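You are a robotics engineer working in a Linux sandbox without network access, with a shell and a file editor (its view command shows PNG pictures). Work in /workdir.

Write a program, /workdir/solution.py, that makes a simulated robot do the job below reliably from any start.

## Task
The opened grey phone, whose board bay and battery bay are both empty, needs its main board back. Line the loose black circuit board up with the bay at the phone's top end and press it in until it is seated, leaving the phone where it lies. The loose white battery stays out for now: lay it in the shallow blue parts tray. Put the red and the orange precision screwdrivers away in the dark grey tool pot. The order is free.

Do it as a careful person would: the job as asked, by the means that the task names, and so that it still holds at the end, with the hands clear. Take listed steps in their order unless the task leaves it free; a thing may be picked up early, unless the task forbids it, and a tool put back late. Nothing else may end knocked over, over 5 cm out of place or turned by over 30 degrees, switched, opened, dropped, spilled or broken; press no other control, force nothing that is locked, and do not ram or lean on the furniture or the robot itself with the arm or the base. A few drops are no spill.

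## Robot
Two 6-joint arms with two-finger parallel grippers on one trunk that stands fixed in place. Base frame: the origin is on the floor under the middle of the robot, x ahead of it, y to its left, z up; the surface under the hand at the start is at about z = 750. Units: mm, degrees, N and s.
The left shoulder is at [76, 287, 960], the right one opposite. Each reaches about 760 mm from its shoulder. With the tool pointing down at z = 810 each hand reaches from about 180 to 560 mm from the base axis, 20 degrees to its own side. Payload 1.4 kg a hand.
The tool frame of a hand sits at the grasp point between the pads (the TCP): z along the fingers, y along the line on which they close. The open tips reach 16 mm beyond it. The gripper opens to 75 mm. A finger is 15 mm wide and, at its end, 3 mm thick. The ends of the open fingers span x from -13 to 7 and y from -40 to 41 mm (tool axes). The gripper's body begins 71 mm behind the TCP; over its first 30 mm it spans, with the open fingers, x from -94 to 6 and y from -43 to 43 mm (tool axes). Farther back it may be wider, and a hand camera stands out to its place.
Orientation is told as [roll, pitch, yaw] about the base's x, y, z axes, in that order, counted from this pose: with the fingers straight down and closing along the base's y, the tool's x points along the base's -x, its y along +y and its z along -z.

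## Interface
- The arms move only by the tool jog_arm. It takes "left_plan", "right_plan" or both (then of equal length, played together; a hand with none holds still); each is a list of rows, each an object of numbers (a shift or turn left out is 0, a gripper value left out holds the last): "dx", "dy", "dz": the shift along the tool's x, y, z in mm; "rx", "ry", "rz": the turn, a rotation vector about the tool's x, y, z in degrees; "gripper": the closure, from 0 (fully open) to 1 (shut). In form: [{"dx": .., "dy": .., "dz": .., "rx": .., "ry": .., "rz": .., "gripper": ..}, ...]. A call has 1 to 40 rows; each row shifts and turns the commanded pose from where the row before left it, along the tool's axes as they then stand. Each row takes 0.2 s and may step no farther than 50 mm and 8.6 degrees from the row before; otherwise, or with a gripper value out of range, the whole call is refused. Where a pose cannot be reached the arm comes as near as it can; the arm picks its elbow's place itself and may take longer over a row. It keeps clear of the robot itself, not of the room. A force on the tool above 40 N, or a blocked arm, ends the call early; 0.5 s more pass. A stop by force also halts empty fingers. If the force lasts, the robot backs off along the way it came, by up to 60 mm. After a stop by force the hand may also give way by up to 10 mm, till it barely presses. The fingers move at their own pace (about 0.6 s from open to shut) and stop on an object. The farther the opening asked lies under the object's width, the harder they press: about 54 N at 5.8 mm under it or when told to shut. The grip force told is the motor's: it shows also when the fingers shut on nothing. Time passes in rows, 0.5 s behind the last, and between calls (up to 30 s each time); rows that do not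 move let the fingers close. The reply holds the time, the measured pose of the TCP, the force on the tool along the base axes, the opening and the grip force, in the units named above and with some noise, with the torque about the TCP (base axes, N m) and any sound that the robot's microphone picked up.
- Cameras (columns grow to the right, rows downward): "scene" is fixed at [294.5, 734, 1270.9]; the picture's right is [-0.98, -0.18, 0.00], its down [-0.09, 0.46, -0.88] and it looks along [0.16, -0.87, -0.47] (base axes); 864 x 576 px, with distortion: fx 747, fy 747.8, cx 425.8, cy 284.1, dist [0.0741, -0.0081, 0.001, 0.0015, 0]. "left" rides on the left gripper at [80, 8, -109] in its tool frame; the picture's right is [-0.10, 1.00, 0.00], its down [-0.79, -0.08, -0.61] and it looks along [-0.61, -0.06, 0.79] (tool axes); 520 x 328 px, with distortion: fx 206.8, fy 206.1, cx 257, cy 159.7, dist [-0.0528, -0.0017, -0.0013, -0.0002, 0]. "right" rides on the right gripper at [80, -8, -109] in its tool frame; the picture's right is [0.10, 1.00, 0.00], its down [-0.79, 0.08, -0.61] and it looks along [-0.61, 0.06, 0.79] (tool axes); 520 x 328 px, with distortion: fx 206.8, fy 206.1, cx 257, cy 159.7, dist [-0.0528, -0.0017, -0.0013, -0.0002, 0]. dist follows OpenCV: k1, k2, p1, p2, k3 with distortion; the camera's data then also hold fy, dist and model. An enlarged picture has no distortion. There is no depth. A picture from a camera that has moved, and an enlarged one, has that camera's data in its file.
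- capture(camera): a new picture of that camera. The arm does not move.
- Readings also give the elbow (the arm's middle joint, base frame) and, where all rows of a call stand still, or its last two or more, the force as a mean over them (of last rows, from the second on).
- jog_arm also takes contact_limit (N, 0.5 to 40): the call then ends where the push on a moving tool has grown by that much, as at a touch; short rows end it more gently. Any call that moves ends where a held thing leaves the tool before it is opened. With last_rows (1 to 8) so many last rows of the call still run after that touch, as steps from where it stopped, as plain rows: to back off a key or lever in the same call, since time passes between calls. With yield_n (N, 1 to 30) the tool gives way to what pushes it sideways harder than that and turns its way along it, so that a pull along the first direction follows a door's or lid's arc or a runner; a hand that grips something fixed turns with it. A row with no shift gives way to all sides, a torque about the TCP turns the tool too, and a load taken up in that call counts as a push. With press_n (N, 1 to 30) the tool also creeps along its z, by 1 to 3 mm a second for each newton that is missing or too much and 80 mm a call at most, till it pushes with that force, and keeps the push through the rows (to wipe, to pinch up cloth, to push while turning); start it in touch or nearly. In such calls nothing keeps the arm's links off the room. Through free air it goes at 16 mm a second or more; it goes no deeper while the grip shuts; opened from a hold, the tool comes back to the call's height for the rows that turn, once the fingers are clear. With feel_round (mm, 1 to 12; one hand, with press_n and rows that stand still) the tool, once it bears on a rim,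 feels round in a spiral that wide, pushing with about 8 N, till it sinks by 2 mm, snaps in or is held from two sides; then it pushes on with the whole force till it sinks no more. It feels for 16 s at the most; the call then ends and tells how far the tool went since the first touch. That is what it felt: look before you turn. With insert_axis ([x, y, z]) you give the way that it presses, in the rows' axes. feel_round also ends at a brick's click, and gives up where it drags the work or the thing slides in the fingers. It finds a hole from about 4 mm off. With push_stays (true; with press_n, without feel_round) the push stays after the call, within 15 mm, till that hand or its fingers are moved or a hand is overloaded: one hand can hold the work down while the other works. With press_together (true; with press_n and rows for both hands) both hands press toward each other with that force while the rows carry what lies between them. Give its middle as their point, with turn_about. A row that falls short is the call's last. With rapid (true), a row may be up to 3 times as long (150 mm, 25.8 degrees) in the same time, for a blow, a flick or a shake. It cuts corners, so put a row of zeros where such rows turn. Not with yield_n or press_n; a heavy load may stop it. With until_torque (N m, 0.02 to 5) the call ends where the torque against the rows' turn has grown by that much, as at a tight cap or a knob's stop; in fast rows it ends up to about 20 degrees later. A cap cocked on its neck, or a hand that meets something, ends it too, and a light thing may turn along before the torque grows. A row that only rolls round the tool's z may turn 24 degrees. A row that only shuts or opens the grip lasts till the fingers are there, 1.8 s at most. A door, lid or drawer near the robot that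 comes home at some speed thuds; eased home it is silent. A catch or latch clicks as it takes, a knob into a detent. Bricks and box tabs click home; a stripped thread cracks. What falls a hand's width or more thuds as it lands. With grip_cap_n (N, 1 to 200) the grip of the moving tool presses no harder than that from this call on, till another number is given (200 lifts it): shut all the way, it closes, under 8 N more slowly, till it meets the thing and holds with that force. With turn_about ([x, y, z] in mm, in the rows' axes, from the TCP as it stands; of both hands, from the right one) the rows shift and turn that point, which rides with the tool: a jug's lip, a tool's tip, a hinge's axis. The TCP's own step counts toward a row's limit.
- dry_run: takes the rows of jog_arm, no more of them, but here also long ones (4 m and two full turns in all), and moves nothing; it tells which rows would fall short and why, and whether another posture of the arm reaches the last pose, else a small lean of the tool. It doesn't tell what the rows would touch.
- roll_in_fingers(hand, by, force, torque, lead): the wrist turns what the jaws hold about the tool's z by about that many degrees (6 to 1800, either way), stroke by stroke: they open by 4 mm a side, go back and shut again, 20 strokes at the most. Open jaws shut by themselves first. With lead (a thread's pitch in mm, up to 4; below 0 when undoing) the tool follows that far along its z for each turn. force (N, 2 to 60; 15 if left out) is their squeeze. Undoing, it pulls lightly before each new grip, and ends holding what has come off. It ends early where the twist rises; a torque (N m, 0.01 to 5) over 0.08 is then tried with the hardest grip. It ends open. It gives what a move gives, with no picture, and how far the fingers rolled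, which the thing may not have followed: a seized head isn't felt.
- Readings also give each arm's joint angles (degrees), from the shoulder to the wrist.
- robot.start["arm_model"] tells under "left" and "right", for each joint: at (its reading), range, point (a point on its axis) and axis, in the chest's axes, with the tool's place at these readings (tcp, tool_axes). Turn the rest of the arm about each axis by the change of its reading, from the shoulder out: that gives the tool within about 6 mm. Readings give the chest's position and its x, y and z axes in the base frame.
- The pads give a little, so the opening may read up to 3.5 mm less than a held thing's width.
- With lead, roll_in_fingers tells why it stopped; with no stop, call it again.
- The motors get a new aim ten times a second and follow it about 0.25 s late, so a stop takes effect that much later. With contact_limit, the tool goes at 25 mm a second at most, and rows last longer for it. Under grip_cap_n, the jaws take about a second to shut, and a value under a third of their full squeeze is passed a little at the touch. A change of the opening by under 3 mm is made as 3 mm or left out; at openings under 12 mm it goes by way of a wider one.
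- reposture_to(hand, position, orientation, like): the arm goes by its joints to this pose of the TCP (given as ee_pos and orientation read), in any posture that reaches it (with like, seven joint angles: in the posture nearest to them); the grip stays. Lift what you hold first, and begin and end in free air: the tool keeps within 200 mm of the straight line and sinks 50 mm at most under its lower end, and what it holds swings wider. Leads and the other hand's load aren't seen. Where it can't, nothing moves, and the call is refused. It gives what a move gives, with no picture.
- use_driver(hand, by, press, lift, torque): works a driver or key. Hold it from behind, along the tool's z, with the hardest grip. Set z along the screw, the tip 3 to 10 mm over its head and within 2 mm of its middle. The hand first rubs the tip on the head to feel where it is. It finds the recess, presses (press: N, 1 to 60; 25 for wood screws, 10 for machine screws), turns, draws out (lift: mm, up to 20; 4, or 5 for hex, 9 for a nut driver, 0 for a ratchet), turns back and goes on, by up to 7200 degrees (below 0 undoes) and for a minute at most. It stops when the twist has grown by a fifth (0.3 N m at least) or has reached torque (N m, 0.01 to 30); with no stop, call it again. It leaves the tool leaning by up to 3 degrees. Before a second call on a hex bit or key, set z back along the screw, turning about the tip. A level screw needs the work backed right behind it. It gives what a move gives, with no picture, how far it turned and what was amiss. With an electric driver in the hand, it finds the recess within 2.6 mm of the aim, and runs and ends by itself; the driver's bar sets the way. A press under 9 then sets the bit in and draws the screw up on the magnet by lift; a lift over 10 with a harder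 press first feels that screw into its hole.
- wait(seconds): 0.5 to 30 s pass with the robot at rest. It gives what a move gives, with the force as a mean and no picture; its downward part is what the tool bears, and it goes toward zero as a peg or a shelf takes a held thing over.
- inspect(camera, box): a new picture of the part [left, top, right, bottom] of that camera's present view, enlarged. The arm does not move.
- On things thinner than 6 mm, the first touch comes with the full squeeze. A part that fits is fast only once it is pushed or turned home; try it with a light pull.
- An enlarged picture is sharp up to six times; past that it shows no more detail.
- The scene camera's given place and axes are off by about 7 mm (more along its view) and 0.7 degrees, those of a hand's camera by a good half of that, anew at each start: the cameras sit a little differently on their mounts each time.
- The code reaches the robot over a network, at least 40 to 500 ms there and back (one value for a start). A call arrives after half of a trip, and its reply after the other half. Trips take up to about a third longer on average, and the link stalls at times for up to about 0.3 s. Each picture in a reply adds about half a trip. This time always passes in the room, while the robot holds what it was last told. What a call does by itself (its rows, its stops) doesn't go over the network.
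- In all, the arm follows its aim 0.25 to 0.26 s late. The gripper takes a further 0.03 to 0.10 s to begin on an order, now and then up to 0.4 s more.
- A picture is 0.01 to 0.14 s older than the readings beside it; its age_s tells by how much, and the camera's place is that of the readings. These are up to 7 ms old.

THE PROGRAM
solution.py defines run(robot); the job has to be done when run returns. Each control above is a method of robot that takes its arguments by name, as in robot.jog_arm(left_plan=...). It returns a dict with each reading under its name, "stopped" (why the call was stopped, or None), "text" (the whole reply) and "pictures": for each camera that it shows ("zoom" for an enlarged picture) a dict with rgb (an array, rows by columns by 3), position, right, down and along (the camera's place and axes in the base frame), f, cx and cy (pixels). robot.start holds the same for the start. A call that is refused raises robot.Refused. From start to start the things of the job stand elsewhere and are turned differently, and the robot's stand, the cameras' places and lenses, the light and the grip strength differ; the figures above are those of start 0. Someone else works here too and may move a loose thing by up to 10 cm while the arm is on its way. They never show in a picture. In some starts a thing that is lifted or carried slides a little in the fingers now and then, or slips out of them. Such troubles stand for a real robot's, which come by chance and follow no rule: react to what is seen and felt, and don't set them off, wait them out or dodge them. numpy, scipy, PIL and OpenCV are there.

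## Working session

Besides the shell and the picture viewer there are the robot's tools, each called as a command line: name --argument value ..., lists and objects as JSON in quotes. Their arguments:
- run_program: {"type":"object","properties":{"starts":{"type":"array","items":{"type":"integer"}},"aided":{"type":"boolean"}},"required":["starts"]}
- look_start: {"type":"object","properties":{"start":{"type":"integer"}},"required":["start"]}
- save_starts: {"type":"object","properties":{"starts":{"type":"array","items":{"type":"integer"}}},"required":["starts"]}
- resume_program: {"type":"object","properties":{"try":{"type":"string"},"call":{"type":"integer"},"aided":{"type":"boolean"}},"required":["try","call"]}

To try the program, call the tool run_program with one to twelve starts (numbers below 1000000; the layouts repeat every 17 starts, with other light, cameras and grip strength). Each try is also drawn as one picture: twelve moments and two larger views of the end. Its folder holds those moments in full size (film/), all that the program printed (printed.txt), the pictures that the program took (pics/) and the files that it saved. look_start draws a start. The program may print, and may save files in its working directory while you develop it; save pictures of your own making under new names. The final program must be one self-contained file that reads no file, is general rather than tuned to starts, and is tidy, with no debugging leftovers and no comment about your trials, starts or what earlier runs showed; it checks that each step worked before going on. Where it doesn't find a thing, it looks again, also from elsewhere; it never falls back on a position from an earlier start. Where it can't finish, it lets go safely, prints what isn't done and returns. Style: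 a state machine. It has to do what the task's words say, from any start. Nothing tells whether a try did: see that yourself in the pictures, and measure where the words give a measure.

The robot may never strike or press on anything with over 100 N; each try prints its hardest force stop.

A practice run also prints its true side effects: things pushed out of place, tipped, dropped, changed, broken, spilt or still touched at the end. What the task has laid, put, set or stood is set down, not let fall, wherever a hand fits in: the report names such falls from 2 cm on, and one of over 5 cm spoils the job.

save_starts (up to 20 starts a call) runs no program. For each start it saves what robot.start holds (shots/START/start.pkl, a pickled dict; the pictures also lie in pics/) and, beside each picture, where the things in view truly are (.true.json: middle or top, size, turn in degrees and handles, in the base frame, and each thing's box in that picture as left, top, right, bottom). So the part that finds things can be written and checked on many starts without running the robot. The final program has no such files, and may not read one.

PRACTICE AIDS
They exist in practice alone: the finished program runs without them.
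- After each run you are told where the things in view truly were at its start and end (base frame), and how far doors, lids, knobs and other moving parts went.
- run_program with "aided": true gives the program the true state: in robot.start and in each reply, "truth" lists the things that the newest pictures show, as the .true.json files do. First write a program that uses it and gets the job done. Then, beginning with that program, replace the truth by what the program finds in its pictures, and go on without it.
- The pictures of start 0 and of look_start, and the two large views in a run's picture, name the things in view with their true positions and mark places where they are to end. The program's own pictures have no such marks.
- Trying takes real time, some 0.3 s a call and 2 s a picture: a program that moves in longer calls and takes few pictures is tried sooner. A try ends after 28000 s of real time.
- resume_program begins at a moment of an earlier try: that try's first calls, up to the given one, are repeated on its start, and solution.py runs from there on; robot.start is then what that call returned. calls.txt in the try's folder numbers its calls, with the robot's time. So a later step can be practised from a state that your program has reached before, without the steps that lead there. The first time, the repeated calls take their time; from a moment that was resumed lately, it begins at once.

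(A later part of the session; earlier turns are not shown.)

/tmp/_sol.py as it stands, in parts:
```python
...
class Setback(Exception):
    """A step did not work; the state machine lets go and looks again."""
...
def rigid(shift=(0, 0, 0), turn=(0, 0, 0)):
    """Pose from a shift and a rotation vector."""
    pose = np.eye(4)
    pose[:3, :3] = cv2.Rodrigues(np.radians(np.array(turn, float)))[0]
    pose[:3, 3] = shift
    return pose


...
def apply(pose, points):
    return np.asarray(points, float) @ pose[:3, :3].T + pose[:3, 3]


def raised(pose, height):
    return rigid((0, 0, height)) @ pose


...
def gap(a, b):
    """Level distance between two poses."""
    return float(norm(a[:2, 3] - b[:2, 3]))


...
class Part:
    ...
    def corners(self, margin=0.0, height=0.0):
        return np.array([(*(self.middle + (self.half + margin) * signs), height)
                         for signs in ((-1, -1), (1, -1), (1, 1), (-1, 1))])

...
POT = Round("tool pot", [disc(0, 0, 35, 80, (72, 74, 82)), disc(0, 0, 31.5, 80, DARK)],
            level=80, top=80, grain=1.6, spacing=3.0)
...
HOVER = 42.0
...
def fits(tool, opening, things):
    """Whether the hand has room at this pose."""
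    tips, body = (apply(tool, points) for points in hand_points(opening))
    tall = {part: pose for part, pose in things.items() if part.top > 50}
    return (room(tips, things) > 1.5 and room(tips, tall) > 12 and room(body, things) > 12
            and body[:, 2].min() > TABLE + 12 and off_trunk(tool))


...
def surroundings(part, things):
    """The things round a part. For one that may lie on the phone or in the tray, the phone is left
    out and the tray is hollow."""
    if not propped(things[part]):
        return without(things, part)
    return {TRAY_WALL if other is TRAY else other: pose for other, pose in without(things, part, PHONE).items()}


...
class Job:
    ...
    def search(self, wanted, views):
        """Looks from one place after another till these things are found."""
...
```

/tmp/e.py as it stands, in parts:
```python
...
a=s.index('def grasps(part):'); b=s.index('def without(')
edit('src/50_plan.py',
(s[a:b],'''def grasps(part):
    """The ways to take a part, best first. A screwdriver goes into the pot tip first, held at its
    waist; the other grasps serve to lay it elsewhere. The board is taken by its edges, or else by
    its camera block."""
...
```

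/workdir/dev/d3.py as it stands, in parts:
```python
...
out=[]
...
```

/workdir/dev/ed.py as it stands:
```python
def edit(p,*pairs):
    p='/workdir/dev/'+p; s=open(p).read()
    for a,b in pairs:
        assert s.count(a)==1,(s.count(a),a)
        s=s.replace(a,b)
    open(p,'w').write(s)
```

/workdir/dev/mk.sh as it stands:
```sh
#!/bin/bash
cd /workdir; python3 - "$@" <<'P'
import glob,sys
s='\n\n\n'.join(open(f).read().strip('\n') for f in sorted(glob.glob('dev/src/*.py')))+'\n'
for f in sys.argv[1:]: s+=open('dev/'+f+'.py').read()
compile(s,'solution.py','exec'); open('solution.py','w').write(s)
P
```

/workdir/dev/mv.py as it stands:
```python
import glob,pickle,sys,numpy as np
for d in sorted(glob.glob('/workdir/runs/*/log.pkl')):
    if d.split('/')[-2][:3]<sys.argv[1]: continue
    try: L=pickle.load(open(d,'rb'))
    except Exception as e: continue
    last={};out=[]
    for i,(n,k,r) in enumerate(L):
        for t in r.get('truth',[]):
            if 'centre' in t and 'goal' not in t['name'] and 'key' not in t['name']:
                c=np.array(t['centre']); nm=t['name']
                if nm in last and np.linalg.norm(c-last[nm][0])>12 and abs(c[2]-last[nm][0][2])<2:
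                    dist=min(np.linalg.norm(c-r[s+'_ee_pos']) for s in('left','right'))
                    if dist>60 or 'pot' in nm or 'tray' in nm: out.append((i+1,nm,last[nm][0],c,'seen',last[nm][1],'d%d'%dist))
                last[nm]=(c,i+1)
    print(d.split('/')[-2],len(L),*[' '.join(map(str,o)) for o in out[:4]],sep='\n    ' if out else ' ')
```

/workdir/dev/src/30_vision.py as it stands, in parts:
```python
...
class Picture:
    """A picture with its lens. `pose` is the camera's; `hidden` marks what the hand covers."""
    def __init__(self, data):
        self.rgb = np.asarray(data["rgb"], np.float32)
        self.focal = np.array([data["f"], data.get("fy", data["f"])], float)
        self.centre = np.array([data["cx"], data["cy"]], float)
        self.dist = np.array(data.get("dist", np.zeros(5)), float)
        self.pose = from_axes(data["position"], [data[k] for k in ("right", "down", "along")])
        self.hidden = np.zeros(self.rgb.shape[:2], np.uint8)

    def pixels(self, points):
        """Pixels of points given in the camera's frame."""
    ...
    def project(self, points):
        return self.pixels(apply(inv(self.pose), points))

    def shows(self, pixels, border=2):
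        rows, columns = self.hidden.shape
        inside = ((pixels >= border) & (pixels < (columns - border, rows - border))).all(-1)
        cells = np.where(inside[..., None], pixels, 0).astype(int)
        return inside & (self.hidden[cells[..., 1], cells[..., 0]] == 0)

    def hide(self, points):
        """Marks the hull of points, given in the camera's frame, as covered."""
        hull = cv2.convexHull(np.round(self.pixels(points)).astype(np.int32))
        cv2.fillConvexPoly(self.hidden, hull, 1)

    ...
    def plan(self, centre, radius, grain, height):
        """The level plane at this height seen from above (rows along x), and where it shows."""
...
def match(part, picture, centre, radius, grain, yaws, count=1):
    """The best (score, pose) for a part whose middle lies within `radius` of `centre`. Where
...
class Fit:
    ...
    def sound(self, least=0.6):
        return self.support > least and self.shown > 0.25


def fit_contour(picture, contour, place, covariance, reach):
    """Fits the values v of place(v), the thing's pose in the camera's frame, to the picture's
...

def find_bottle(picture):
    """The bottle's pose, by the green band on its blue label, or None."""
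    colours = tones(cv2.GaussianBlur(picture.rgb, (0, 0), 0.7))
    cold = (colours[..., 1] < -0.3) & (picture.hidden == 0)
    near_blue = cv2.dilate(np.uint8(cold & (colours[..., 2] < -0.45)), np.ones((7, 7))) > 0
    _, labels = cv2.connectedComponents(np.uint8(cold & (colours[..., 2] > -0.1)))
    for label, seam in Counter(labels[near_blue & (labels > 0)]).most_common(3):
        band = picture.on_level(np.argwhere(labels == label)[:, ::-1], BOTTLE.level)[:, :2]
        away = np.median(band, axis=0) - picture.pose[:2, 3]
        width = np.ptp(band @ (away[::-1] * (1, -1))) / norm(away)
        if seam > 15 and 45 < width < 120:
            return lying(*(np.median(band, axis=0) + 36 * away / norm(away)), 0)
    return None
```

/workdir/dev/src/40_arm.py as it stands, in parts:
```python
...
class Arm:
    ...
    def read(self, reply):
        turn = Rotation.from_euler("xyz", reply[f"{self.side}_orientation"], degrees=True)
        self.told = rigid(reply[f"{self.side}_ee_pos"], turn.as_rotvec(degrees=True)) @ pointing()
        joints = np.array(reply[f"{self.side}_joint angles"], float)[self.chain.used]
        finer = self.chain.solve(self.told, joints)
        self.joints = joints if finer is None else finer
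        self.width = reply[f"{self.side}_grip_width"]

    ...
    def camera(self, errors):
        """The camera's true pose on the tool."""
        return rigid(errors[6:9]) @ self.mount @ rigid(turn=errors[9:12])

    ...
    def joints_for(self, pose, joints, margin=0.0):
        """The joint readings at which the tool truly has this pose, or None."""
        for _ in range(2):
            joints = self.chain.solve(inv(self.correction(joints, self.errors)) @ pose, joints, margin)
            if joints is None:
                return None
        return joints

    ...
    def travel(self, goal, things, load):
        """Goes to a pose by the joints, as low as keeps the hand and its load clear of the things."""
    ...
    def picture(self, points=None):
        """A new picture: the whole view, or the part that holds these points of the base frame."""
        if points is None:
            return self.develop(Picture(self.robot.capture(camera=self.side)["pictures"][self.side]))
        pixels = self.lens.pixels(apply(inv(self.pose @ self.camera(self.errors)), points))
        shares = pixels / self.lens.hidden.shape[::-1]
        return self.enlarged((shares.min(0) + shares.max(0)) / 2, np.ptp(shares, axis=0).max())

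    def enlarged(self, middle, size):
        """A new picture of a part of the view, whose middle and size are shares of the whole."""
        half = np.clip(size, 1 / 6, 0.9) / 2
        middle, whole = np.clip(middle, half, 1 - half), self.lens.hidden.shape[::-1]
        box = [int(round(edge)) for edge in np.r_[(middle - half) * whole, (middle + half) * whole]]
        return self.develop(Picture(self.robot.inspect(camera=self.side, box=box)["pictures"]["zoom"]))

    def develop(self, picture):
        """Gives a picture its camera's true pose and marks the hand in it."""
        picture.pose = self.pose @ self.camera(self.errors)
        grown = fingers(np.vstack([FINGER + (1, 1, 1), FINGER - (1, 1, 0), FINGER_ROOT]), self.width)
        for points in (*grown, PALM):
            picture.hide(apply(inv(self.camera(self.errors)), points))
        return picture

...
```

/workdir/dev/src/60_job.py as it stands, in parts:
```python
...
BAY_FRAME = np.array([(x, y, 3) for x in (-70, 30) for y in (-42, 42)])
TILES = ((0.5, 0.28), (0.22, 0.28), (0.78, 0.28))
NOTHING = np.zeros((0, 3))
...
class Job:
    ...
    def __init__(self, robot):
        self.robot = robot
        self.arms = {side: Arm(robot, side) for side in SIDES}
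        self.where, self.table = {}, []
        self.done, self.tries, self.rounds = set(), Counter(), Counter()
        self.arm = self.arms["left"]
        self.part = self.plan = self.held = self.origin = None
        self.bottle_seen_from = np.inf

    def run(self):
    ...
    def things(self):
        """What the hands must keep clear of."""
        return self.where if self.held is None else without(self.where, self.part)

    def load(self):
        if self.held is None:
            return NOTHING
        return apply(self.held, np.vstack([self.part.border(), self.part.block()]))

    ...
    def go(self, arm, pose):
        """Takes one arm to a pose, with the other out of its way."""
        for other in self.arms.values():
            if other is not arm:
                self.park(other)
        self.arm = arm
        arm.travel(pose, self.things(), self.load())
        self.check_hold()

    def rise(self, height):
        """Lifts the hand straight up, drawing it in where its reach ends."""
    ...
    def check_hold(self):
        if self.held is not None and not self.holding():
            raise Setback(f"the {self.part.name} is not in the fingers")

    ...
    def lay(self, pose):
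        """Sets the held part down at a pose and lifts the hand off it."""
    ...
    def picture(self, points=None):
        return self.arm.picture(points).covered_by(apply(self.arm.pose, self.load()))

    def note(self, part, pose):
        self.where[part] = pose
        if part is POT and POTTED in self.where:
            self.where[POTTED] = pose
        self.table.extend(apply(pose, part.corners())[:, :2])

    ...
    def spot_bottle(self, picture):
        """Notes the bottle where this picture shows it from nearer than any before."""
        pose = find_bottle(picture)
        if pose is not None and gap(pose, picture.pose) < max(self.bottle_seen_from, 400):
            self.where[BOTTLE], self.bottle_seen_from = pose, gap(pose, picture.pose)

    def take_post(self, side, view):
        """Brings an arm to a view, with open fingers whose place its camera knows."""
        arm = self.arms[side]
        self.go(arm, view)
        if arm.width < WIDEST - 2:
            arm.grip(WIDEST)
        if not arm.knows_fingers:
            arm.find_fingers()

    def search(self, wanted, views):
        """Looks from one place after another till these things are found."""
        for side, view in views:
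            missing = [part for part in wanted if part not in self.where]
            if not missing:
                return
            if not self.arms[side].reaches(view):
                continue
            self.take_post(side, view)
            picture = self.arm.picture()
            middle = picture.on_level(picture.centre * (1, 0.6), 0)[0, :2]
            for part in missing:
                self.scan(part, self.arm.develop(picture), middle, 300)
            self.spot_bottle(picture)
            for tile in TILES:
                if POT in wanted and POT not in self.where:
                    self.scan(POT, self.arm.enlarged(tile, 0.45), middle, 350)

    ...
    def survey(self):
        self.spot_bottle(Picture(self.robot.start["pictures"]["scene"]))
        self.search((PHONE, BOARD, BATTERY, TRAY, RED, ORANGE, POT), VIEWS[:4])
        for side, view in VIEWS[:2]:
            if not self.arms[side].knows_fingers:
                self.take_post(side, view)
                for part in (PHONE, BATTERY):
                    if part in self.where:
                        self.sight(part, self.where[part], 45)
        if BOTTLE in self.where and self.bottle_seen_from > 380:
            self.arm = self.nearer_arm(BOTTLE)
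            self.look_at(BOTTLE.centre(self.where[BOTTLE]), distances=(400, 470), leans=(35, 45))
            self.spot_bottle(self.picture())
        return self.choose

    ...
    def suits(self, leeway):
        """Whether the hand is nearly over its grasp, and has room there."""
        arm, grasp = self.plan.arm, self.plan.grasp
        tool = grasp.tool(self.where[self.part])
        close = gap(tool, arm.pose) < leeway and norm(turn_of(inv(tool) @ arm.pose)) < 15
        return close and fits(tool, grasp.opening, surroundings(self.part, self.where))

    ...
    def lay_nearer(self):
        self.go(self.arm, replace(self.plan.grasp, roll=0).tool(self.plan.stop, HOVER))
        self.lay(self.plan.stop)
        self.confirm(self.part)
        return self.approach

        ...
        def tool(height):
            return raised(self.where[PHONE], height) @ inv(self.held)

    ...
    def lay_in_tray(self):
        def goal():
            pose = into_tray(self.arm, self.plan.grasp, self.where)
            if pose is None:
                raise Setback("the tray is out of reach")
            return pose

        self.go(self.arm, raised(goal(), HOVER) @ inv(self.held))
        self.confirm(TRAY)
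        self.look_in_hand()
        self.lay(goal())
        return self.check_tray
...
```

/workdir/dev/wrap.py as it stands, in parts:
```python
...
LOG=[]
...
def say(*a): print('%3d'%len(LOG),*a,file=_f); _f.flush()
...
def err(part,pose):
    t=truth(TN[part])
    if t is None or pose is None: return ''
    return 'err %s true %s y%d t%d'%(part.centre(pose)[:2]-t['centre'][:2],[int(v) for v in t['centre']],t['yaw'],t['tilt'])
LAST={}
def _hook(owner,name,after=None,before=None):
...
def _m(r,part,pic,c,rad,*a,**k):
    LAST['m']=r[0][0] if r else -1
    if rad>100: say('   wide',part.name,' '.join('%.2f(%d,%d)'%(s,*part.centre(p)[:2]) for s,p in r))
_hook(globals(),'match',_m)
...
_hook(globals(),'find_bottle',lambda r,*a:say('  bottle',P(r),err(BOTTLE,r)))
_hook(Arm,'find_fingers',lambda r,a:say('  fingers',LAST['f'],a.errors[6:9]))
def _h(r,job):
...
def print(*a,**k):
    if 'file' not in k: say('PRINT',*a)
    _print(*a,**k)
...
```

```bash
cd /workdir/dev; python3 - <<'P'
import sys; sys.path.insert(0,'/workdir/dev')
from ed import edit
edit('src/30_vision.py',
('''        self.hidden = np.zeros(self.rgb.shape[:2], np.uint8)
''','''        self.hidden = np.zeros(self.rgb.shape[:2], np.uint8)
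        self.size = np.array(self.hidden.shape[::-1])
'''),
('''        rows, columns = self.hidden.shape
        inside = ((pixels >= border) & (pixels < (columns - border, rows - border))).all(-1)
''','''        inside = ((pixels >= border) & (pixels < self.size - border)).all(-1)
'''),
('''    def hide(self, points):''','''    def box(self, pixels):
        """The part of the view, of the view's own shape, that holds these pixels."""
        half = np.clip((np.ptp(pixels, axis=0) / self.size).max(), 1 / 6, 0.9) * self.size / 2
        middle = np.clip((pixels.min(0) + pixels.max(0)) / 2, half, self.size - half)
        return [int(round(edge)) for edge in np.r_[middle - half, middle + half]]

    def hide(self, points):'''),
('''def find_bottle(picture):''','''def find_pot(picture, near):
    """The pot's pose in a picture of the fixed camera, up to 12 cm from `near`, or None."""
    spread = np.diag([25.0, 25.0, 4.0])
    for score, pose in match(POT, picture, near[:2, 3], 120, POT.grain, POT.YAWS, 2):
        fit = fit_contour(picture, POT.contour, lambda v: inv(picture.pose) @ pose @ rigid(v), spread, 4)
        if score > POT.LIKELY and fit.sound():
            return pose
    return None


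def find_bottle(picture):'''))
edit('src/40_arm.py',
('''        pixels = self.lens.pixels(apply(inv(self.pose @ self.camera(self.errors)), points))
        shares = pixels / self.lens.hidden.shape[::-1]
        return self.enlarged((shares.min(0) + shares.max(0)) / 2, np.ptp(shares, axis=0).max())

    def enlarged(self, middle, size):
        """A new picture of a part of the view, whose middle and size are shares of the whole."""
        half = np.clip(size, 1 / 6, 0.9) / 2
        middle, whole = np.clip(middle, half, 1 - half), self.lens.hidden.shape[::-1]
        box = [int(round(edge)) for edge in np.r_[(middle - half) * whole, (middle + half) * whole]]
        return self.develop(Picture(self.robot.inspect(camera=self.side, box=box)["pictures"]["zoom"]))
''','''        return self.enlarged(self.lens.pixels(apply(inv(self.pose @ self.camera(self.errors)), points)))

    def enlarged(self, pixels):
        """A new picture of the part of the view that holds these pixels."""
        reply = self.robot.inspect(camera=self.side, box=self.lens.box(pixels))
        return self.develop(Picture(reply["pictures"]["zoom"]))
'''))
edit('src/60_job.py',
('''TILES = ((0.5, 0.28), (0.22, 0.28), (0.78, 0.28))''','''TILES = [np.array([(left, 0.05), (left + 0.45, 0.5)]) for left in (0.275, 0, 0.55)]'''),
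('''self.arm.enlarged(tile, 0.45)''','''self.arm.enlarged(tile * picture.size)'''),
('''        self.bottle_seen_from = np.inf
''','''        self.scene = Picture(robot.start["pictures"]["scene"])
        self.bottle_seen_from, self.pot_in_scene = np.inf, None
'''),
('''        self.spot_bottle(Picture(self.robot.start["pictures"]["scene"]))''','''        self.spot_bottle(self.scene)'''),
('''        arm.travel(pose, self.things(), self.load())
        self.check_hold()
''','''        arm.travel(pose, self.things(), self.load())
        self.check_hold()
        self.watch_pot()
'''),
('''    def take_post(self, side, view):''','''    def watch_pot(self):
        """The pot is tall enough to be in the hands' way, so the fixed camera tells if it is moved."""
        if POT not in self.where:
            return
        box = self.scene.box(self.scene.project(apply(self.where[POT], POT.corners(110, POT.top))))
        pose = find_pot(Picture(self.robot.inspect(camera="scene", box=box)["pictures"]["zoom"]), self.where[POT])
        if pose is not None:
            last, leeway = (self.where[POT], 35) if self.pot_in_scene is None else (self.pot_in_scene, 15)
            if gap(pose, last) > leeway:
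                self.note(POT, pose)
            self.pot_in_scene = pose

    def take_post(self, side, view):'''),
('''        return close and fits(tool, grasp.opening, surroundings(self.part, self.where))''',
'''        reached = all(arm.joints_for(raised(tool, height), arm.joints, 1.0) is not None for height in (20, 0))
        return close and reached and fits(tool, grasp.opening, surroundings(self.part, self.where))'''),
('''        """Whether the hand is nearly over its grasp, and has room there."""''','''        """Whether the hand is nearly over its grasp, gets there and has room there."""'''),
('''        self.go(self.arm, replace(self.plan.grasp, roll=0).tool(self.plan.stop, HOVER))
        self.lay(self.plan.stop)
''','''        grasp, stop = replace(self.plan.grasp, roll=0), self.plan.stop
        self.go(self.arm, grasp.tool(stop, HOVER))
        if not fits(grasp.tool(stop), grasp.opening, self.things()):
            raise Setback("the place is no longer free")
        self.lay(stop)
'''))
s=open('wrap.py').read()
s=s.replace("_hook(Arm,'find_fingers'","""_hook(globals(),'find_pot',lambda r,*a:(LOG[-1][1].update(thing=POT.name,found=r,guess=a[1]),say('  scenepot',r is not None,'m %.2f'%LAST.get('m',0),LAST.get('f'),err(POT,r))))
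_hook(Arm,'find_fingers'""").replace("if rad>100:","if rad>125:")
open('wrap.py','w').write(s)
P
grep -n "\.size" src/*.py | head -20; ./mk.sh wrap
```

```text
src/20_parts.py:59:        self.size = 2 * (self.half + self.MARGIN)
src/20_parts.py:60:        self.paint = np.full((*np.round(self.size / self.FINE).astype(int), 3), self.GROUND, np.uint8)
src/20_parts.py:79:        return (points - self.middle + self.size / 2) / self.FINE - 0.5
src/20_parts.py:88:        rows, columns = np.round(self.size / grain).astype(int)
src/30_vision.py:13:        self.size = np.array(self.hidden.shape[::-1])
src/30_vision.py:29:        inside = ((pixels >= border) & (pixels < self.size - border)).all(-1)
src/30_vision.py:35:        half = np.clip((np.ptp(pixels, axis=0) / self.size).max(), 1 / 6, 0.9) * self.size / 2
src/30_vision.py:36:        middle = np.clip((pixels.min(0) + pixels.max(0)) / 2, half, self.size - half)
src/60_job.py:225:                    self.scan(POT, self.arm.enlarged(tile * picture.size), middle, 350)
```

run_program --starts '[53,52,58,59,60,61]' --aided true

```text
start 53: the program ran to its end; ended at 400 s after 261 calls; force stops 0; side effects: none; picture: runs/023_start53/film.png
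truly, at the start (base frame, mm): red precision screwdriver middle [399.0, 256.0, 754.0], turned -90.0 degrees; grey tool pot middle [604.0, 237.0, 790.0], turned 45.0 degrees; orange precision screwdriver middle [514.0, -21.0, 755.0], turned -8.0 degrees; white phone battery middle [530.0, -99.0, 752.0], turned 0.0 degrees; blue parts tray top [423.0, -151.0, 752.0], turned 99.0 degrees; opened grey phone middle [332.0, 20.0, 753.0], turned -90.0 degrees; loudspeaker module middle [268.0, 0.0, 754.0], turned -90.0 degrees; blue parts tray middle [423.0, -151.0, 758.0], turned 103.0 degrees; black main board middle [519.0, 160.0, 752.0], turned -90.0 degrees; blue bottle cap middle [638.0, 429.0, 1061.0], turned -50.0 degrees
truly, at the end (base frame, mm): red precision screwdriver middle [607.0, 234.0, 796.0], turned -107.0 degrees; grey tool pot middle [605.0, 237.0, 790.0], turned 45.0 degrees; orange precision screwdriver middle [608.0, 249.0, 796.0], turned -61.0 degrees; white phone battery middle [425.0, -151.0, 756.0], turned -167.0 degrees; blue parts tray top [423.0, -151.0, 752.0], turned 99.0 degrees; opened grey phone middle [331.0, 21.0, 753.0], turned -90.0 degrees; blue bottle cap middle [638.0, 429.0, 1061.0], turned -50.0 degrees; large water bottle middle [638.0, 429.0, 907.0], turned -50.0 degrees
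truly, parts that move: clear swing hood turns from 0 (shut) to 72 (open) degrees: -0 at the start, -0 to -0 on the way, -0 at the end
all is done

start 52: the program ran to its end; ended at 339 s after 228 calls; force stops 0; side effects: none; picture: runs/023_start52/film.png
truly, at the start (base frame, mm): red precision screwdriver middle [349.0, 256.0, 754.0], turned -90.0 degrees; grey tool pot middle [625.0, 311.0, 790.0], turned -116.0 degrees; orange precision screwdriver middle [464.0, -21.0, 755.0], turned -8.0 degrees; white phone battery middle [480.0, -99.0, 752.0], turned 0.0 degrees; blue parts tray top [396.0, -222.0, 752.0], turned 72.0 degrees; opened grey phone middle [282.0, 20.0, 753.0], turned -90.0 degrees; loudspeaker module middle [218.0, 0.0, 754.0], turned -90.0 degrees; blue parts tray middle [396.0, -222.0, 758.0], turned 76.0 degrees; black main board middle [469.0, 160.0, 752.0], turned -90.0 degrees; blue bottle cap middle [588.0, 429.0, 1061.0], turned -50.0 degrees; large water bottle middle [588.0, 429.0, 907.0], turned -50.0 degrees
truly, at the end (base frame, mm): grey tool pot middle [626.0, 312.0, 790.0], turned -116.0 degrees; white phone battery middle [398.0, -222.0, 756.0], turned -14.0 degrees; blue parts tray top [397.0, -222.0, 752.0], turned 72.0 degrees; opened grey phone middle [282.0, 20.0, 753.0], turned -90.0 degrees; blue bottle cap middle [588.0, 429.0, 1061.0], turned -50.0 degrees; large water bottle middle [588.0, 429.0, 907.0], turned -50.0 degrees; blue parts tray middle [397.0, -222.0, 758.0], turned 76.0 degrees
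truly, parts that move: clear swing hood turns from 0 (shut) to 72 (open) degrees: -0 at the start, -0 to -0 on the way, -0 at the end; watch bracelet end turns from 0 (shut) to 100 (open) degrees: -0 at the start, -0 to -0 on the way, -0 at the end
all is done

start 58: the program ran to its end; ended at 267 s after 204 calls; force stops 0; side effects: none; picture: runs/023_start58/film.png
truly, at the start (base frame, mm): red precision screwdriver middle [299.0, 306.0, 754.0], turned -90.0 degrees; grey tool pot middle [486.0, 320.0, 790.0], turned 8.0 degrees; orange precision screwdriver middle [414.0, 29.0, 755.0], turned -8.0 degrees; white phone battery middle [430.0, -49.0, 752.0], turned 0.0 degrees; blue parts tray top [258.0, -124.0, 752.0], turned 156.0 degrees; opened grey phone middle [232.0, 70.0, 753.0], turned -90.0 degrees; blue parts tray middle [258.0, -124.0, 758.0], turned 159.0 degrees; loudspeaker module middle [168.0, 50.0, 754.0], turned -90.0 degrees; black main board middle [419.0, 210.0, 752.0], turned -90.0 degrees; blue bottle cap middle [538.0, 479.0, 1061.0], turned -50.0 degrees; large water bottle middle [538.0, 479.0, 907.0], turned -50.0 degrees; short side strap middle [522.0, -259.0, 757.0]; used tissue wad middle [596.0, -1.0, 753.0]; black head mount plate middle [524.0, -295.0, 758.0], turned -86.0 degrees; green main board middle [616.0, -100.0, 755.0], turned 112.0 degrees
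truly, at the end (base frame, mm): red precision screwdriver middle [490.0, 319.0, 796.0], turned -121.0 degrees; grey tool pot middle [486.0, 320.0, 790.0], turned 8.0 degrees; orange precision screwdriver middle [486.0, 327.0, 798.0], turned 48.0 degrees; white phone battery middle [260.0, -127.0, 756.0], turned -111.0 degrees; blue parts tray top [258.0, -124.0, 752.0], turned 156.0 degrees; opened grey phone middle [232.0, 70.0, 753.0], turned -90.0 degrees; blue bottle cap middle [538.0, 479.0, 1061.0], turned -50.0 degrees; large water bottle middle [538.0, 479.0, 907.0], turned -50.0 degrees; light blue taped cable middle [536.0, -453.0, 713.0]
truly, parts that move: watch bracelet end turns from 0 (shut) to 100 (open) degrees: -0 at the start, -0 to -0 on the way, -0 at the end; clear swing hood turns from 0 (shut) to 72 (open) degrees: -0 at the start, -0 to -0 on the way, -0 at the end
all is done

start 59: the program ran to its end; ended at 408 s after 250 calls; force stops 0; side effects: none; picture: runs/023_start59/film.png
truly, at the start (base frame, mm): red precision screwdriver middle [349.0, 156.0, 754.0], turned -90.0 degrees; grey tool pot middle [602.0, 167.0, 790.0], turned 59.0 degrees; orange precision screwdriver middle [464.0, -121.0, 755.0], turned -8.0 degrees; white phone battery middle [480.0, -199.0, 752.0], turned 0.0 degrees; blue parts tray top [299.0, -297.0, 752.0], turned -63.0 degrees; opened grey phone middle [282.0, -80.0, 753.0], turned -90.0 degrees; loudspeaker module middle [218.0, -100.0, 754.0], turned -90.0 degrees; blue parts tray middle [299.0, -297.0, 758.0], turned -60.0 degrees; black main board middle [469.0, 60.0, 752.0], turned -90.0 degrees; blue bottle cap middle [588.0, 329.0, 1061.0], turned -50.0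 degrees; large water bottle middle [588.0, 329.0, 907.0], turned -50.0 degrees
truly, at the end (base frame, mm): red precision screwdriver middle [605.0, 168.0, 796.0], turned 69.0 degrees; grey tool pot middle [603.0, 167.0, 790.0], turned 59.0 degrees; orange precision screwdriver middle [600.0, 175.0, 796.0], turned 12.0 degrees; white phone battery middle [298.0, -301.0, 756.0], turned -150.0 degrees; blue parts tray top [299.0, -297.0, 752.0], turned -64.0 degrees; opened grey phone middle [282.0, -80.0, 753.0], turned -90.0 degrees; blue parts tray middle [299.0, -297.0, 758.0], turned -60.0 degrees; blue bottle cap middle [588.0, 329.0, 1061.0], turned -50.0 degrees; large water bottle middle [588.0, 329.0, 907.0], turned -50.0 degrees; black head mount plate middle [574.0, -445.0, 758.0], turned -86.0 degrees
truly, parts that move: clear swing hood turns from 0 (shut) to 72 (open) degrees: -0 at the start, -0 to -0 on the way, -0 at the end; watch bracelet end turns from 0 (shut) to 100 (open) degrees: -0 at the start, -0 to -0 on the way, -0 at the end
lay_in_tray: stopped in row 6 (right hand): the held thing left the tool; the commanded pose is now the measured one
all is done

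start 60: the program ran to its end; ended at 326 s after 235 calls; force stops 0; side effects: none; picture: runs/023_start60/film.png
truly, at the start (base frame, mm): red precision screwdriver middle [299.0, 156.0, 754.0], turned -90.0 degrees; grey tool pot middle [502.0, 164.0, 790.0], turned 50.0 degrees; orange precision screwdriver middle [414.0, -121.0, 755.0], turned -8.0 degrees; white phone battery middle [430.0, -199.0, 752.0], turned 0.0 degrees; blue parts tray top [386.0, -320.0, 752.0], turned -26.0 degrees; opened grey phone middle [232.0, -80.0, 753.0], turned -90.0 degrees; loudspeaker module middle [168.0, -100.0, 754.0], turned -90.0 degrees; black main board middle [419.0, 60.0, 752.0], turned -90.0 degrees; blue parts tray middle [386.0, -320.0, 758.0], turned -23.0 degrees; blue bottle cap middle [538.0, 329.0, 1061.0], turned -50.0 degrees; used tissue wad middle [596.0, -151.0, 753.0]; large water bottle middle [538.0, 329.0, 907.0], turned -50.0 degrees; green main board middle [616.0, -250.0, 755.0], turned 112.0 degrees; short side strap middle [522.0, -409.0, 757.0]
truly, at the end (base frame, mm): red precision screwdriver middle [504.0, 166.0, 796.0], turned -90.0 degrees; grey tool pot middle [502.0, 164.0, 790.0], turned 51.0 degrees; orange precision screwdriver middle [496.0, 168.0, 798.0], turned 134.0 degrees; white phone battery middle [385.0, -323.0, 756.0], turned -112.0 degrees; blue parts tray top [385.0, -322.0, 752.0], turned -26.0 degrees; opened grey phone middle [232.0, -80.0, 753.0], turned -90.0 degrees; blue parts tray middle [385.0, -322.0, 758.0], turned -23.0 degrees; blue bottle cap middle [538.0, 329.0, 1061.0], turned -50.0 degrees; large water bottle middle [538.0, 329.0, 907.0], turned -50.0 degrees;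 black head mount plate middle [524.0, -445.0, 758.0], turned -86.0 degrees; short side strap middle [522.0, -409.0, 757.0]; warmer switch middle [487.0, 764.0, 783.0], slid to -0.0 (shut 0.0, open 16.0); black head strap middle [568.0, -447.0, 759.0]
truly, parts that move: warmer switch slides from 0 (shut) to 16 (open) mm: -0 at the start, -0 to -0 on the way, -0 at the end; watch bracelet end turns from 0 (shut) to 100 (open) degrees: -0 at the start, -0 to -0 on the way, -0 at the end; clear swing hood turns from 0 (shut) to 72 (open) degrees: -0 at the start, -0 to -0 on the way, -0 at the end; grey phone power key slides from 0 (shut) to 1 (open) mm: -0 at the start, -0 to -0 on the way, -0 at the end
all is done

start 61: the program ran to its end; ended at 415 s after 297 calls; force stops 0; side effects: none; picture: runs/023_start61/film.png
truly, at the start (base frame, mm): red precision screwdriver middle [449.0, 206.0, 754.0], turned -90.0 degrees; grey tool pot middle [733.0, 230.0, 790.0], turned -115.0 degrees; orange precision screwdriver middle [564.0, -71.0, 755.0], turned -8.0 degrees; white phone battery middle [580.0, -149.0, 752.0], turned 0.0 degrees; blue parts tray top [392.0, -188.0, 752.0], turned -85.0 degrees; opened grey phone middle [382.0, -30.0, 753.0], turned -90.0 degrees; blue parts tray middle [392.0, -188.0, 758.0], turned -82.0 degrees; loudspeaker module middle [318.0, -50.0, 754.0], turned -90.0 degrees; blue bottle cap middle [688.0, 379.0, 1061.0], turned -50.0 degrees
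truly, at the end (base frame, mm): red precision screwdriver middle [736.0, 232.0, 796.0], turned -45.0 degrees; grey tool pot middle [734.0, 231.0, 790.0], turned -115.0 degrees; orange precision screwdriver middle [739.0, 239.0, 798.0], turned 138.0 degrees; white phone battery middle [393.0, -185.0, 756.0], turned 9.0 degrees; blue parts tray top [394.0, -188.0, 752.0], turned -85.0 degrees; opened grey phone middle [380.0, -30.0, 753.0], turned -90.0 degrees
truly, parts that move: grey phone power key slides from 0 (shut) to 1 (open) mm: -0 at the start, -0 to -0 on the way, -0 at the end; clear swing hood turns from 0 (shut) to 72 (open) degrees: -0 at the start, -0 to -0 on the way, -0 at the end; watch bracelet end turns from 0 (shut) to 100 (open) degrees: -0 at the start, -0 to -0 on the way, -0 at the end
lay_in_tray: stopped in row 11 (right hand): the held thing left the tool; the commanded pose is now the measured one
all is done
```

```bash
cd /workdir/dev; python3 s.py 023; for d in ../runs/023*; do echo $d; grep scenepot $d/dev.txt | awk '{printf "%s%s ", ($3=="True"?"+":"-"), $5}'; echo; grep "scenepot True" $d/dev.txt | sed 's/.*err//' | cut -c1-14 | sort | uniq -c | sort -k1 -n | tail -30 | tr '\n' ' ' | tr -s ' '; echo; done; python3 mv.py 023
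```

```text
023_start52 | B@36: a t lu cb p snap17 cb | R@87: a t ln a t pot cp | O@141: a t ln a t pot cp | T@201: a t tray ct FINISH 
   229 PRINT all is done
   
023_start53 | B@29: a t lu cb p snap20 cb | R@87: a t ln a t pot cp | O@143: a t (h-) ln a t pot cp | T@208: a FETCH a t (h-) tray ct FINISH 
   262 PRINT all is done
   
023_start58 | B@32: a t lu cb p snap17 cb | R@81: a t (h-) ln a t pot cp | O@135: a t t pot cp | T@176: a t tray ct FINISH 
   205 PRINT all is done
   
023_start59 | B@25: a t lu cb p snap17 cb | R@69: a t ln a t pot cp | O@125: a a a t (h-) ln a t pot cp | T@192: a a t tray 
   213 PRINT lay_in_tray: stopped in row 6 (right hand): the held thing left the tool; the commanded pose is now the measur
    RECOVER a t tray ct FINISH 
   251 PRINT all is done
   
023_start60 | B@26: a t lu cb p snap14 cb | R@75: a t ln a t t pot cp | O@144: a t ln a t t pot cp | T@207: a t tray ct FINISH 
   236 PRINT all is done
   
023_start61 | B@40: a t lu cb p snap19 cb | R@100: a t ln a t pot cp | O@159: a t (h-) ln a t pot cp | T@217: a t tray 
   234 PRINT lay_in_tray: stopped in row 11 (right hand): the held thing left the tool; the commanded pose is now the measu
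    RECOVER a FETCH a t tray ct FINISH 
   298 PRINT all is done
   
../runs/023_start52
-0.24 -0.25 -0.25 -0.26 -0.25 -0.25 -0.24 -0.26 -0.25 -0.27 -0.46 -0.26 -0.24 -0.23 -0.23 -0.35 -0.28 

../runs/023_start53
+0.60 +0.60 -0.40 +0.58 +0.60 +0.64 +0.56 -0.44 +0.62 +0.39 +0.43 +0.43 +0.42 -0.42 +0.51 +0.39 +0.45 +0.45 +0.45 
 1 [ 7.8 -8.5] t 1 [ 8.2 -7.3] t 1 [ 8.4 -8.5] t 1 [ 9. -8.2] t 2 [ 8.2 -8.9] t 2 [ 8.5 -8.1] t 3 [ 8.2 -8.5] t 5 [ 7.4 -8.2] t 
../runs/023_start58
+0.49 -0.22 -0.36 +0.47 -0.19 -0.24 +0.48 +0.48 +0.39 -0.25 +0.37 +0.43 +0.38 -0.28 +0.40 
 1 [-11.4 -17.1] 1 [-11.8 -16.5] 1 [-12.1 -18.5] 1 [-12.6 -15.8] 1 [-12.6 -17.4] 1 [-13. -17.1] 1 [-13. -18.7] 2 [-12.4 -17.2] 
../runs/023_start59
-0.48 -0.48 -0.21 -0.46 -0.48 -0.45 -0.46 +0.49 -0.45 -0.37 -0.35 -0.35 -0.35 -0.34 -0.34 -0.35 -0.37 -0.31 -0.29 -0.30 -0.29 -0.29 -0.30 
 1 [-3.6 21.2] t 
../runs/023_start60
+0.63 +0.63 -0.37 +0.63 +0.65 +0.58 +0.62 +0.66 +0.53 +0.37 +0.45 +0.45 +0.45 +0.49 +0.42 +0.36 +0.44 +0.44 
 1 [-10.2 -14.1] 1 [-11.1 -12.3] 1 [-11.1 -13.9] 1 [-11.8 -12.5] 2 [-10.5 -15. ] 4 [ -9.5 -14.5] 7 [-10.3 -14. ] 
../runs/023_start61
+0.64 +0.64 +0.64 +0.64 +0.64 +0.64 +0.62 +0.52 +0.43 +0.47 +0.47 +0.47 +0.46 +0.40 +0.43 +0.47 +0.47 +0.47 +0.47 +0.46 
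 1 [ 4.8 -21.7] 1 [ 4.8 -22.7] 1 [ 5.2 -21.5] 1 [ 5.8 -21.5] 4 [ 4.7 -21.1] 5 [ 4.9 -21.9] 7 [ 4.9 -21.5] 
023_start52 229
023_start53 262
023_start58 205
023_start59 251
023_start60 236
023_start61 298
```

```bash
cd /workdir/runs; for d in 01[2-9]* 02*; do python3 - $d <<'P'
import sys,re
d=sys.argv[1]; part=None; out=[]; hands=[]
try: f=open(d+'/dev.txt')
except: sys.exit()
for l in f:
    m=re.match(r' *(\d+) ([A-Z_]{4,}) ?(.*)',l)
    if m and m[2]!='PRINT': st=m[2]; part=m[3]
    if 'PRINT' in l and ('left the tool' in l or 'not in the fingers' in l): out.append((st,part[:6],l.split()[0],re.search(r'row \d+|$',l)[0]))
    if ' hand True' in l:
        v=re.search(r' w [\d.]+ \[(.*?)\]',l)
        if v:
            x=[float(a) for a in v[1].replace('|','').split()]
            if max(map(abs,x[:3]))>4.2 or max(map(abs,x[3:]))>3: hands.append((part[:4],x))
print(d,out,hands[:3])
P
done | cut -c1-260
```

```text
012_start17 [('TAKE', 'red sc', '163', ''), ('TAKE', 'batter', '323', '')] [('red ', [-3.9, -3.1, -0.8, -0.0, 1.8, 3.1]), ('red ', [0.1, 2.7, -0.1, 0.0, 0.5, -3.5])]
014_start17 [] []
015_start17 [] [('oran', [7.7, -0.5, 0.0, 0.0, -0.0, 4.5]), ('oran', [5.5, -0.3, 0.0, 0.0, 0.0, -2.4]), ('oran', [8.2, -0.5, 0.0, -0.0, -0.0, 2.9])]
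016_start18 [] []
016_start19 [] [('batt', [-0.1, -0.1, -1.6, -1.9, -4.8, 0.9])]
016_start20 [('STAND_IN_POT', 'red sc', '230', ''), ('TAKE', 'orange', '279', 'row 6')] []
016_start21 [('LAY_IN_TRAY', 'batter', '276', 'row 9'), ('TAKE', 'batter', '304', '')] [('oran', [10.5, -0.1, -0.0, -0.0, -0.0, 0.2]), ('oran', [4.5, 0.2, 0.0, 0.0, 0.0, -0.2]), ('oran', [4.5, 0.2, 0.0, 0.0, 0.0, -0.6])]
018_start20 [] []
018_start22 [('TAKE', 'main b', '60', 'row 3'), ('RECOVER', 'main b', '68', ''), ('TAKE', 'main b', '76', ''), ('TAKE', 'main b', '269', ''), ('TAKE', 'main b', '283', ''), ('TAKE', 'main b', '300', ''), ('TAKE', 'main b', '314', '')] []
018_start23 [('TAKE', 'batter', '225', 'row 6')] []
018_start24 [] []
019_start22 [] []
019_start42 [] [('oran', [4.5, 0.2, 0.0, -0.0, 0.0, -0.4])]
019_start43 [] []
019_start44 [] [('batt', [-0.3, 0.8, -5.2, -0.1, -0.4, -0.1])]
019_start45 [] [('oran', [6.7, 0.7, -0.0, -0.0, -0.0, -1.3])]
019_start46 [('LINE_UP', 'main b', '50', 'row 1')] [('red ', [5.0, 0.0, 0.0, -0.0, 0.0, -0.0])]
020_start47 [] []
020_start48 [] []
020_start49 [('TAKE', 'batter', '465', 'row 5'), ('TAKE', 'batter', '484', 'row 5')] [('batt', [-2.5, -1.7, 1.7, -3.7, 1.8, 0.7]), ('batt', [-2.6, -3.2, 2.0, -3.8, 2.5, 0.8]), ('batt', [-2.5, -1.4, 1.7, -3.7, 2.0, 0.8])]
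020_start50 [('TAKE', 'main b', '286', ''), ('TAKE', 'main b', '543', ''), ('TAKE', 'main b', '561', ''), ('TAKE', 'main b', '578', ''), ('TAKE', 'main b', '647', '')] []
020_start55 [] []
020_start62 [] [('main', [-2.1, 0.3, 2.9, 3.3, 0.5, 0.3])]
021_start43 [] []
022_start51 [] []
022_start52 [] []
022_start53 [] []
022_start54 [] [('oran', [7.5, -0.2, 0.0, 0.0, 0.0, 0.2])]
022_start56 [] []
022_start57 [('LAY_IN_TRAY', 'batter', '226', 'row 6')] [('red ', [5.5, -0.1, 0.0, -0.0, 0.0, 0.4]), ('batt', [-0.3, -2.0, -4.6, 2.3, 0.2, 0.3])]
023_start52 [] []
023_start53 [] []
023_start58 [] []
023_start59 [('LAY_IN_TRAY', 'batter', '213', 'row 6')] []
023_start60 [] [('oran', [6.5, -0.4, 0.0, -0.0, -0.0, 0.6])]
023_start61 [('LAY_IN_TRAY', 'batter', '234', 'row 11')] []
```

```bash
cd /workdir/dev; python3 - <<'P'
import sys; sys.path.insert(0,'/workdir/dev')
from ed import edit
edit('src/60_job.py',
('''        self.bottle_seen_from, self.pot_in_scene = np.inf, None
''','''        self.scene_error, self.scene_doubt = np.zeros(3), 40.0
        self.bottle_seen_from = np.inf
'''),
('''        if pose is not None:
            last, leeway = (self.where[POT], 35) if self.pot_in_scene is None else (self.pot_in_scene, 15)
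            if gap(pose, last) > leeway:
                self.note(POT, pose)
            self.pot_in_scene = pose
''','''        if pose is None:
            return
        shift = (pose - self.where[POT])[:3, 3] - self.scene_error
        if norm(shift) > self.scene_doubt:
            self.note(POT, rigid(shift) @ self.where[POT])
        else:
            self.scene_error, self.scene_doubt = self.scene_error + shift, 18.0
'''))
P
./mk.sh wrap inj
```

```text
(no output)
```

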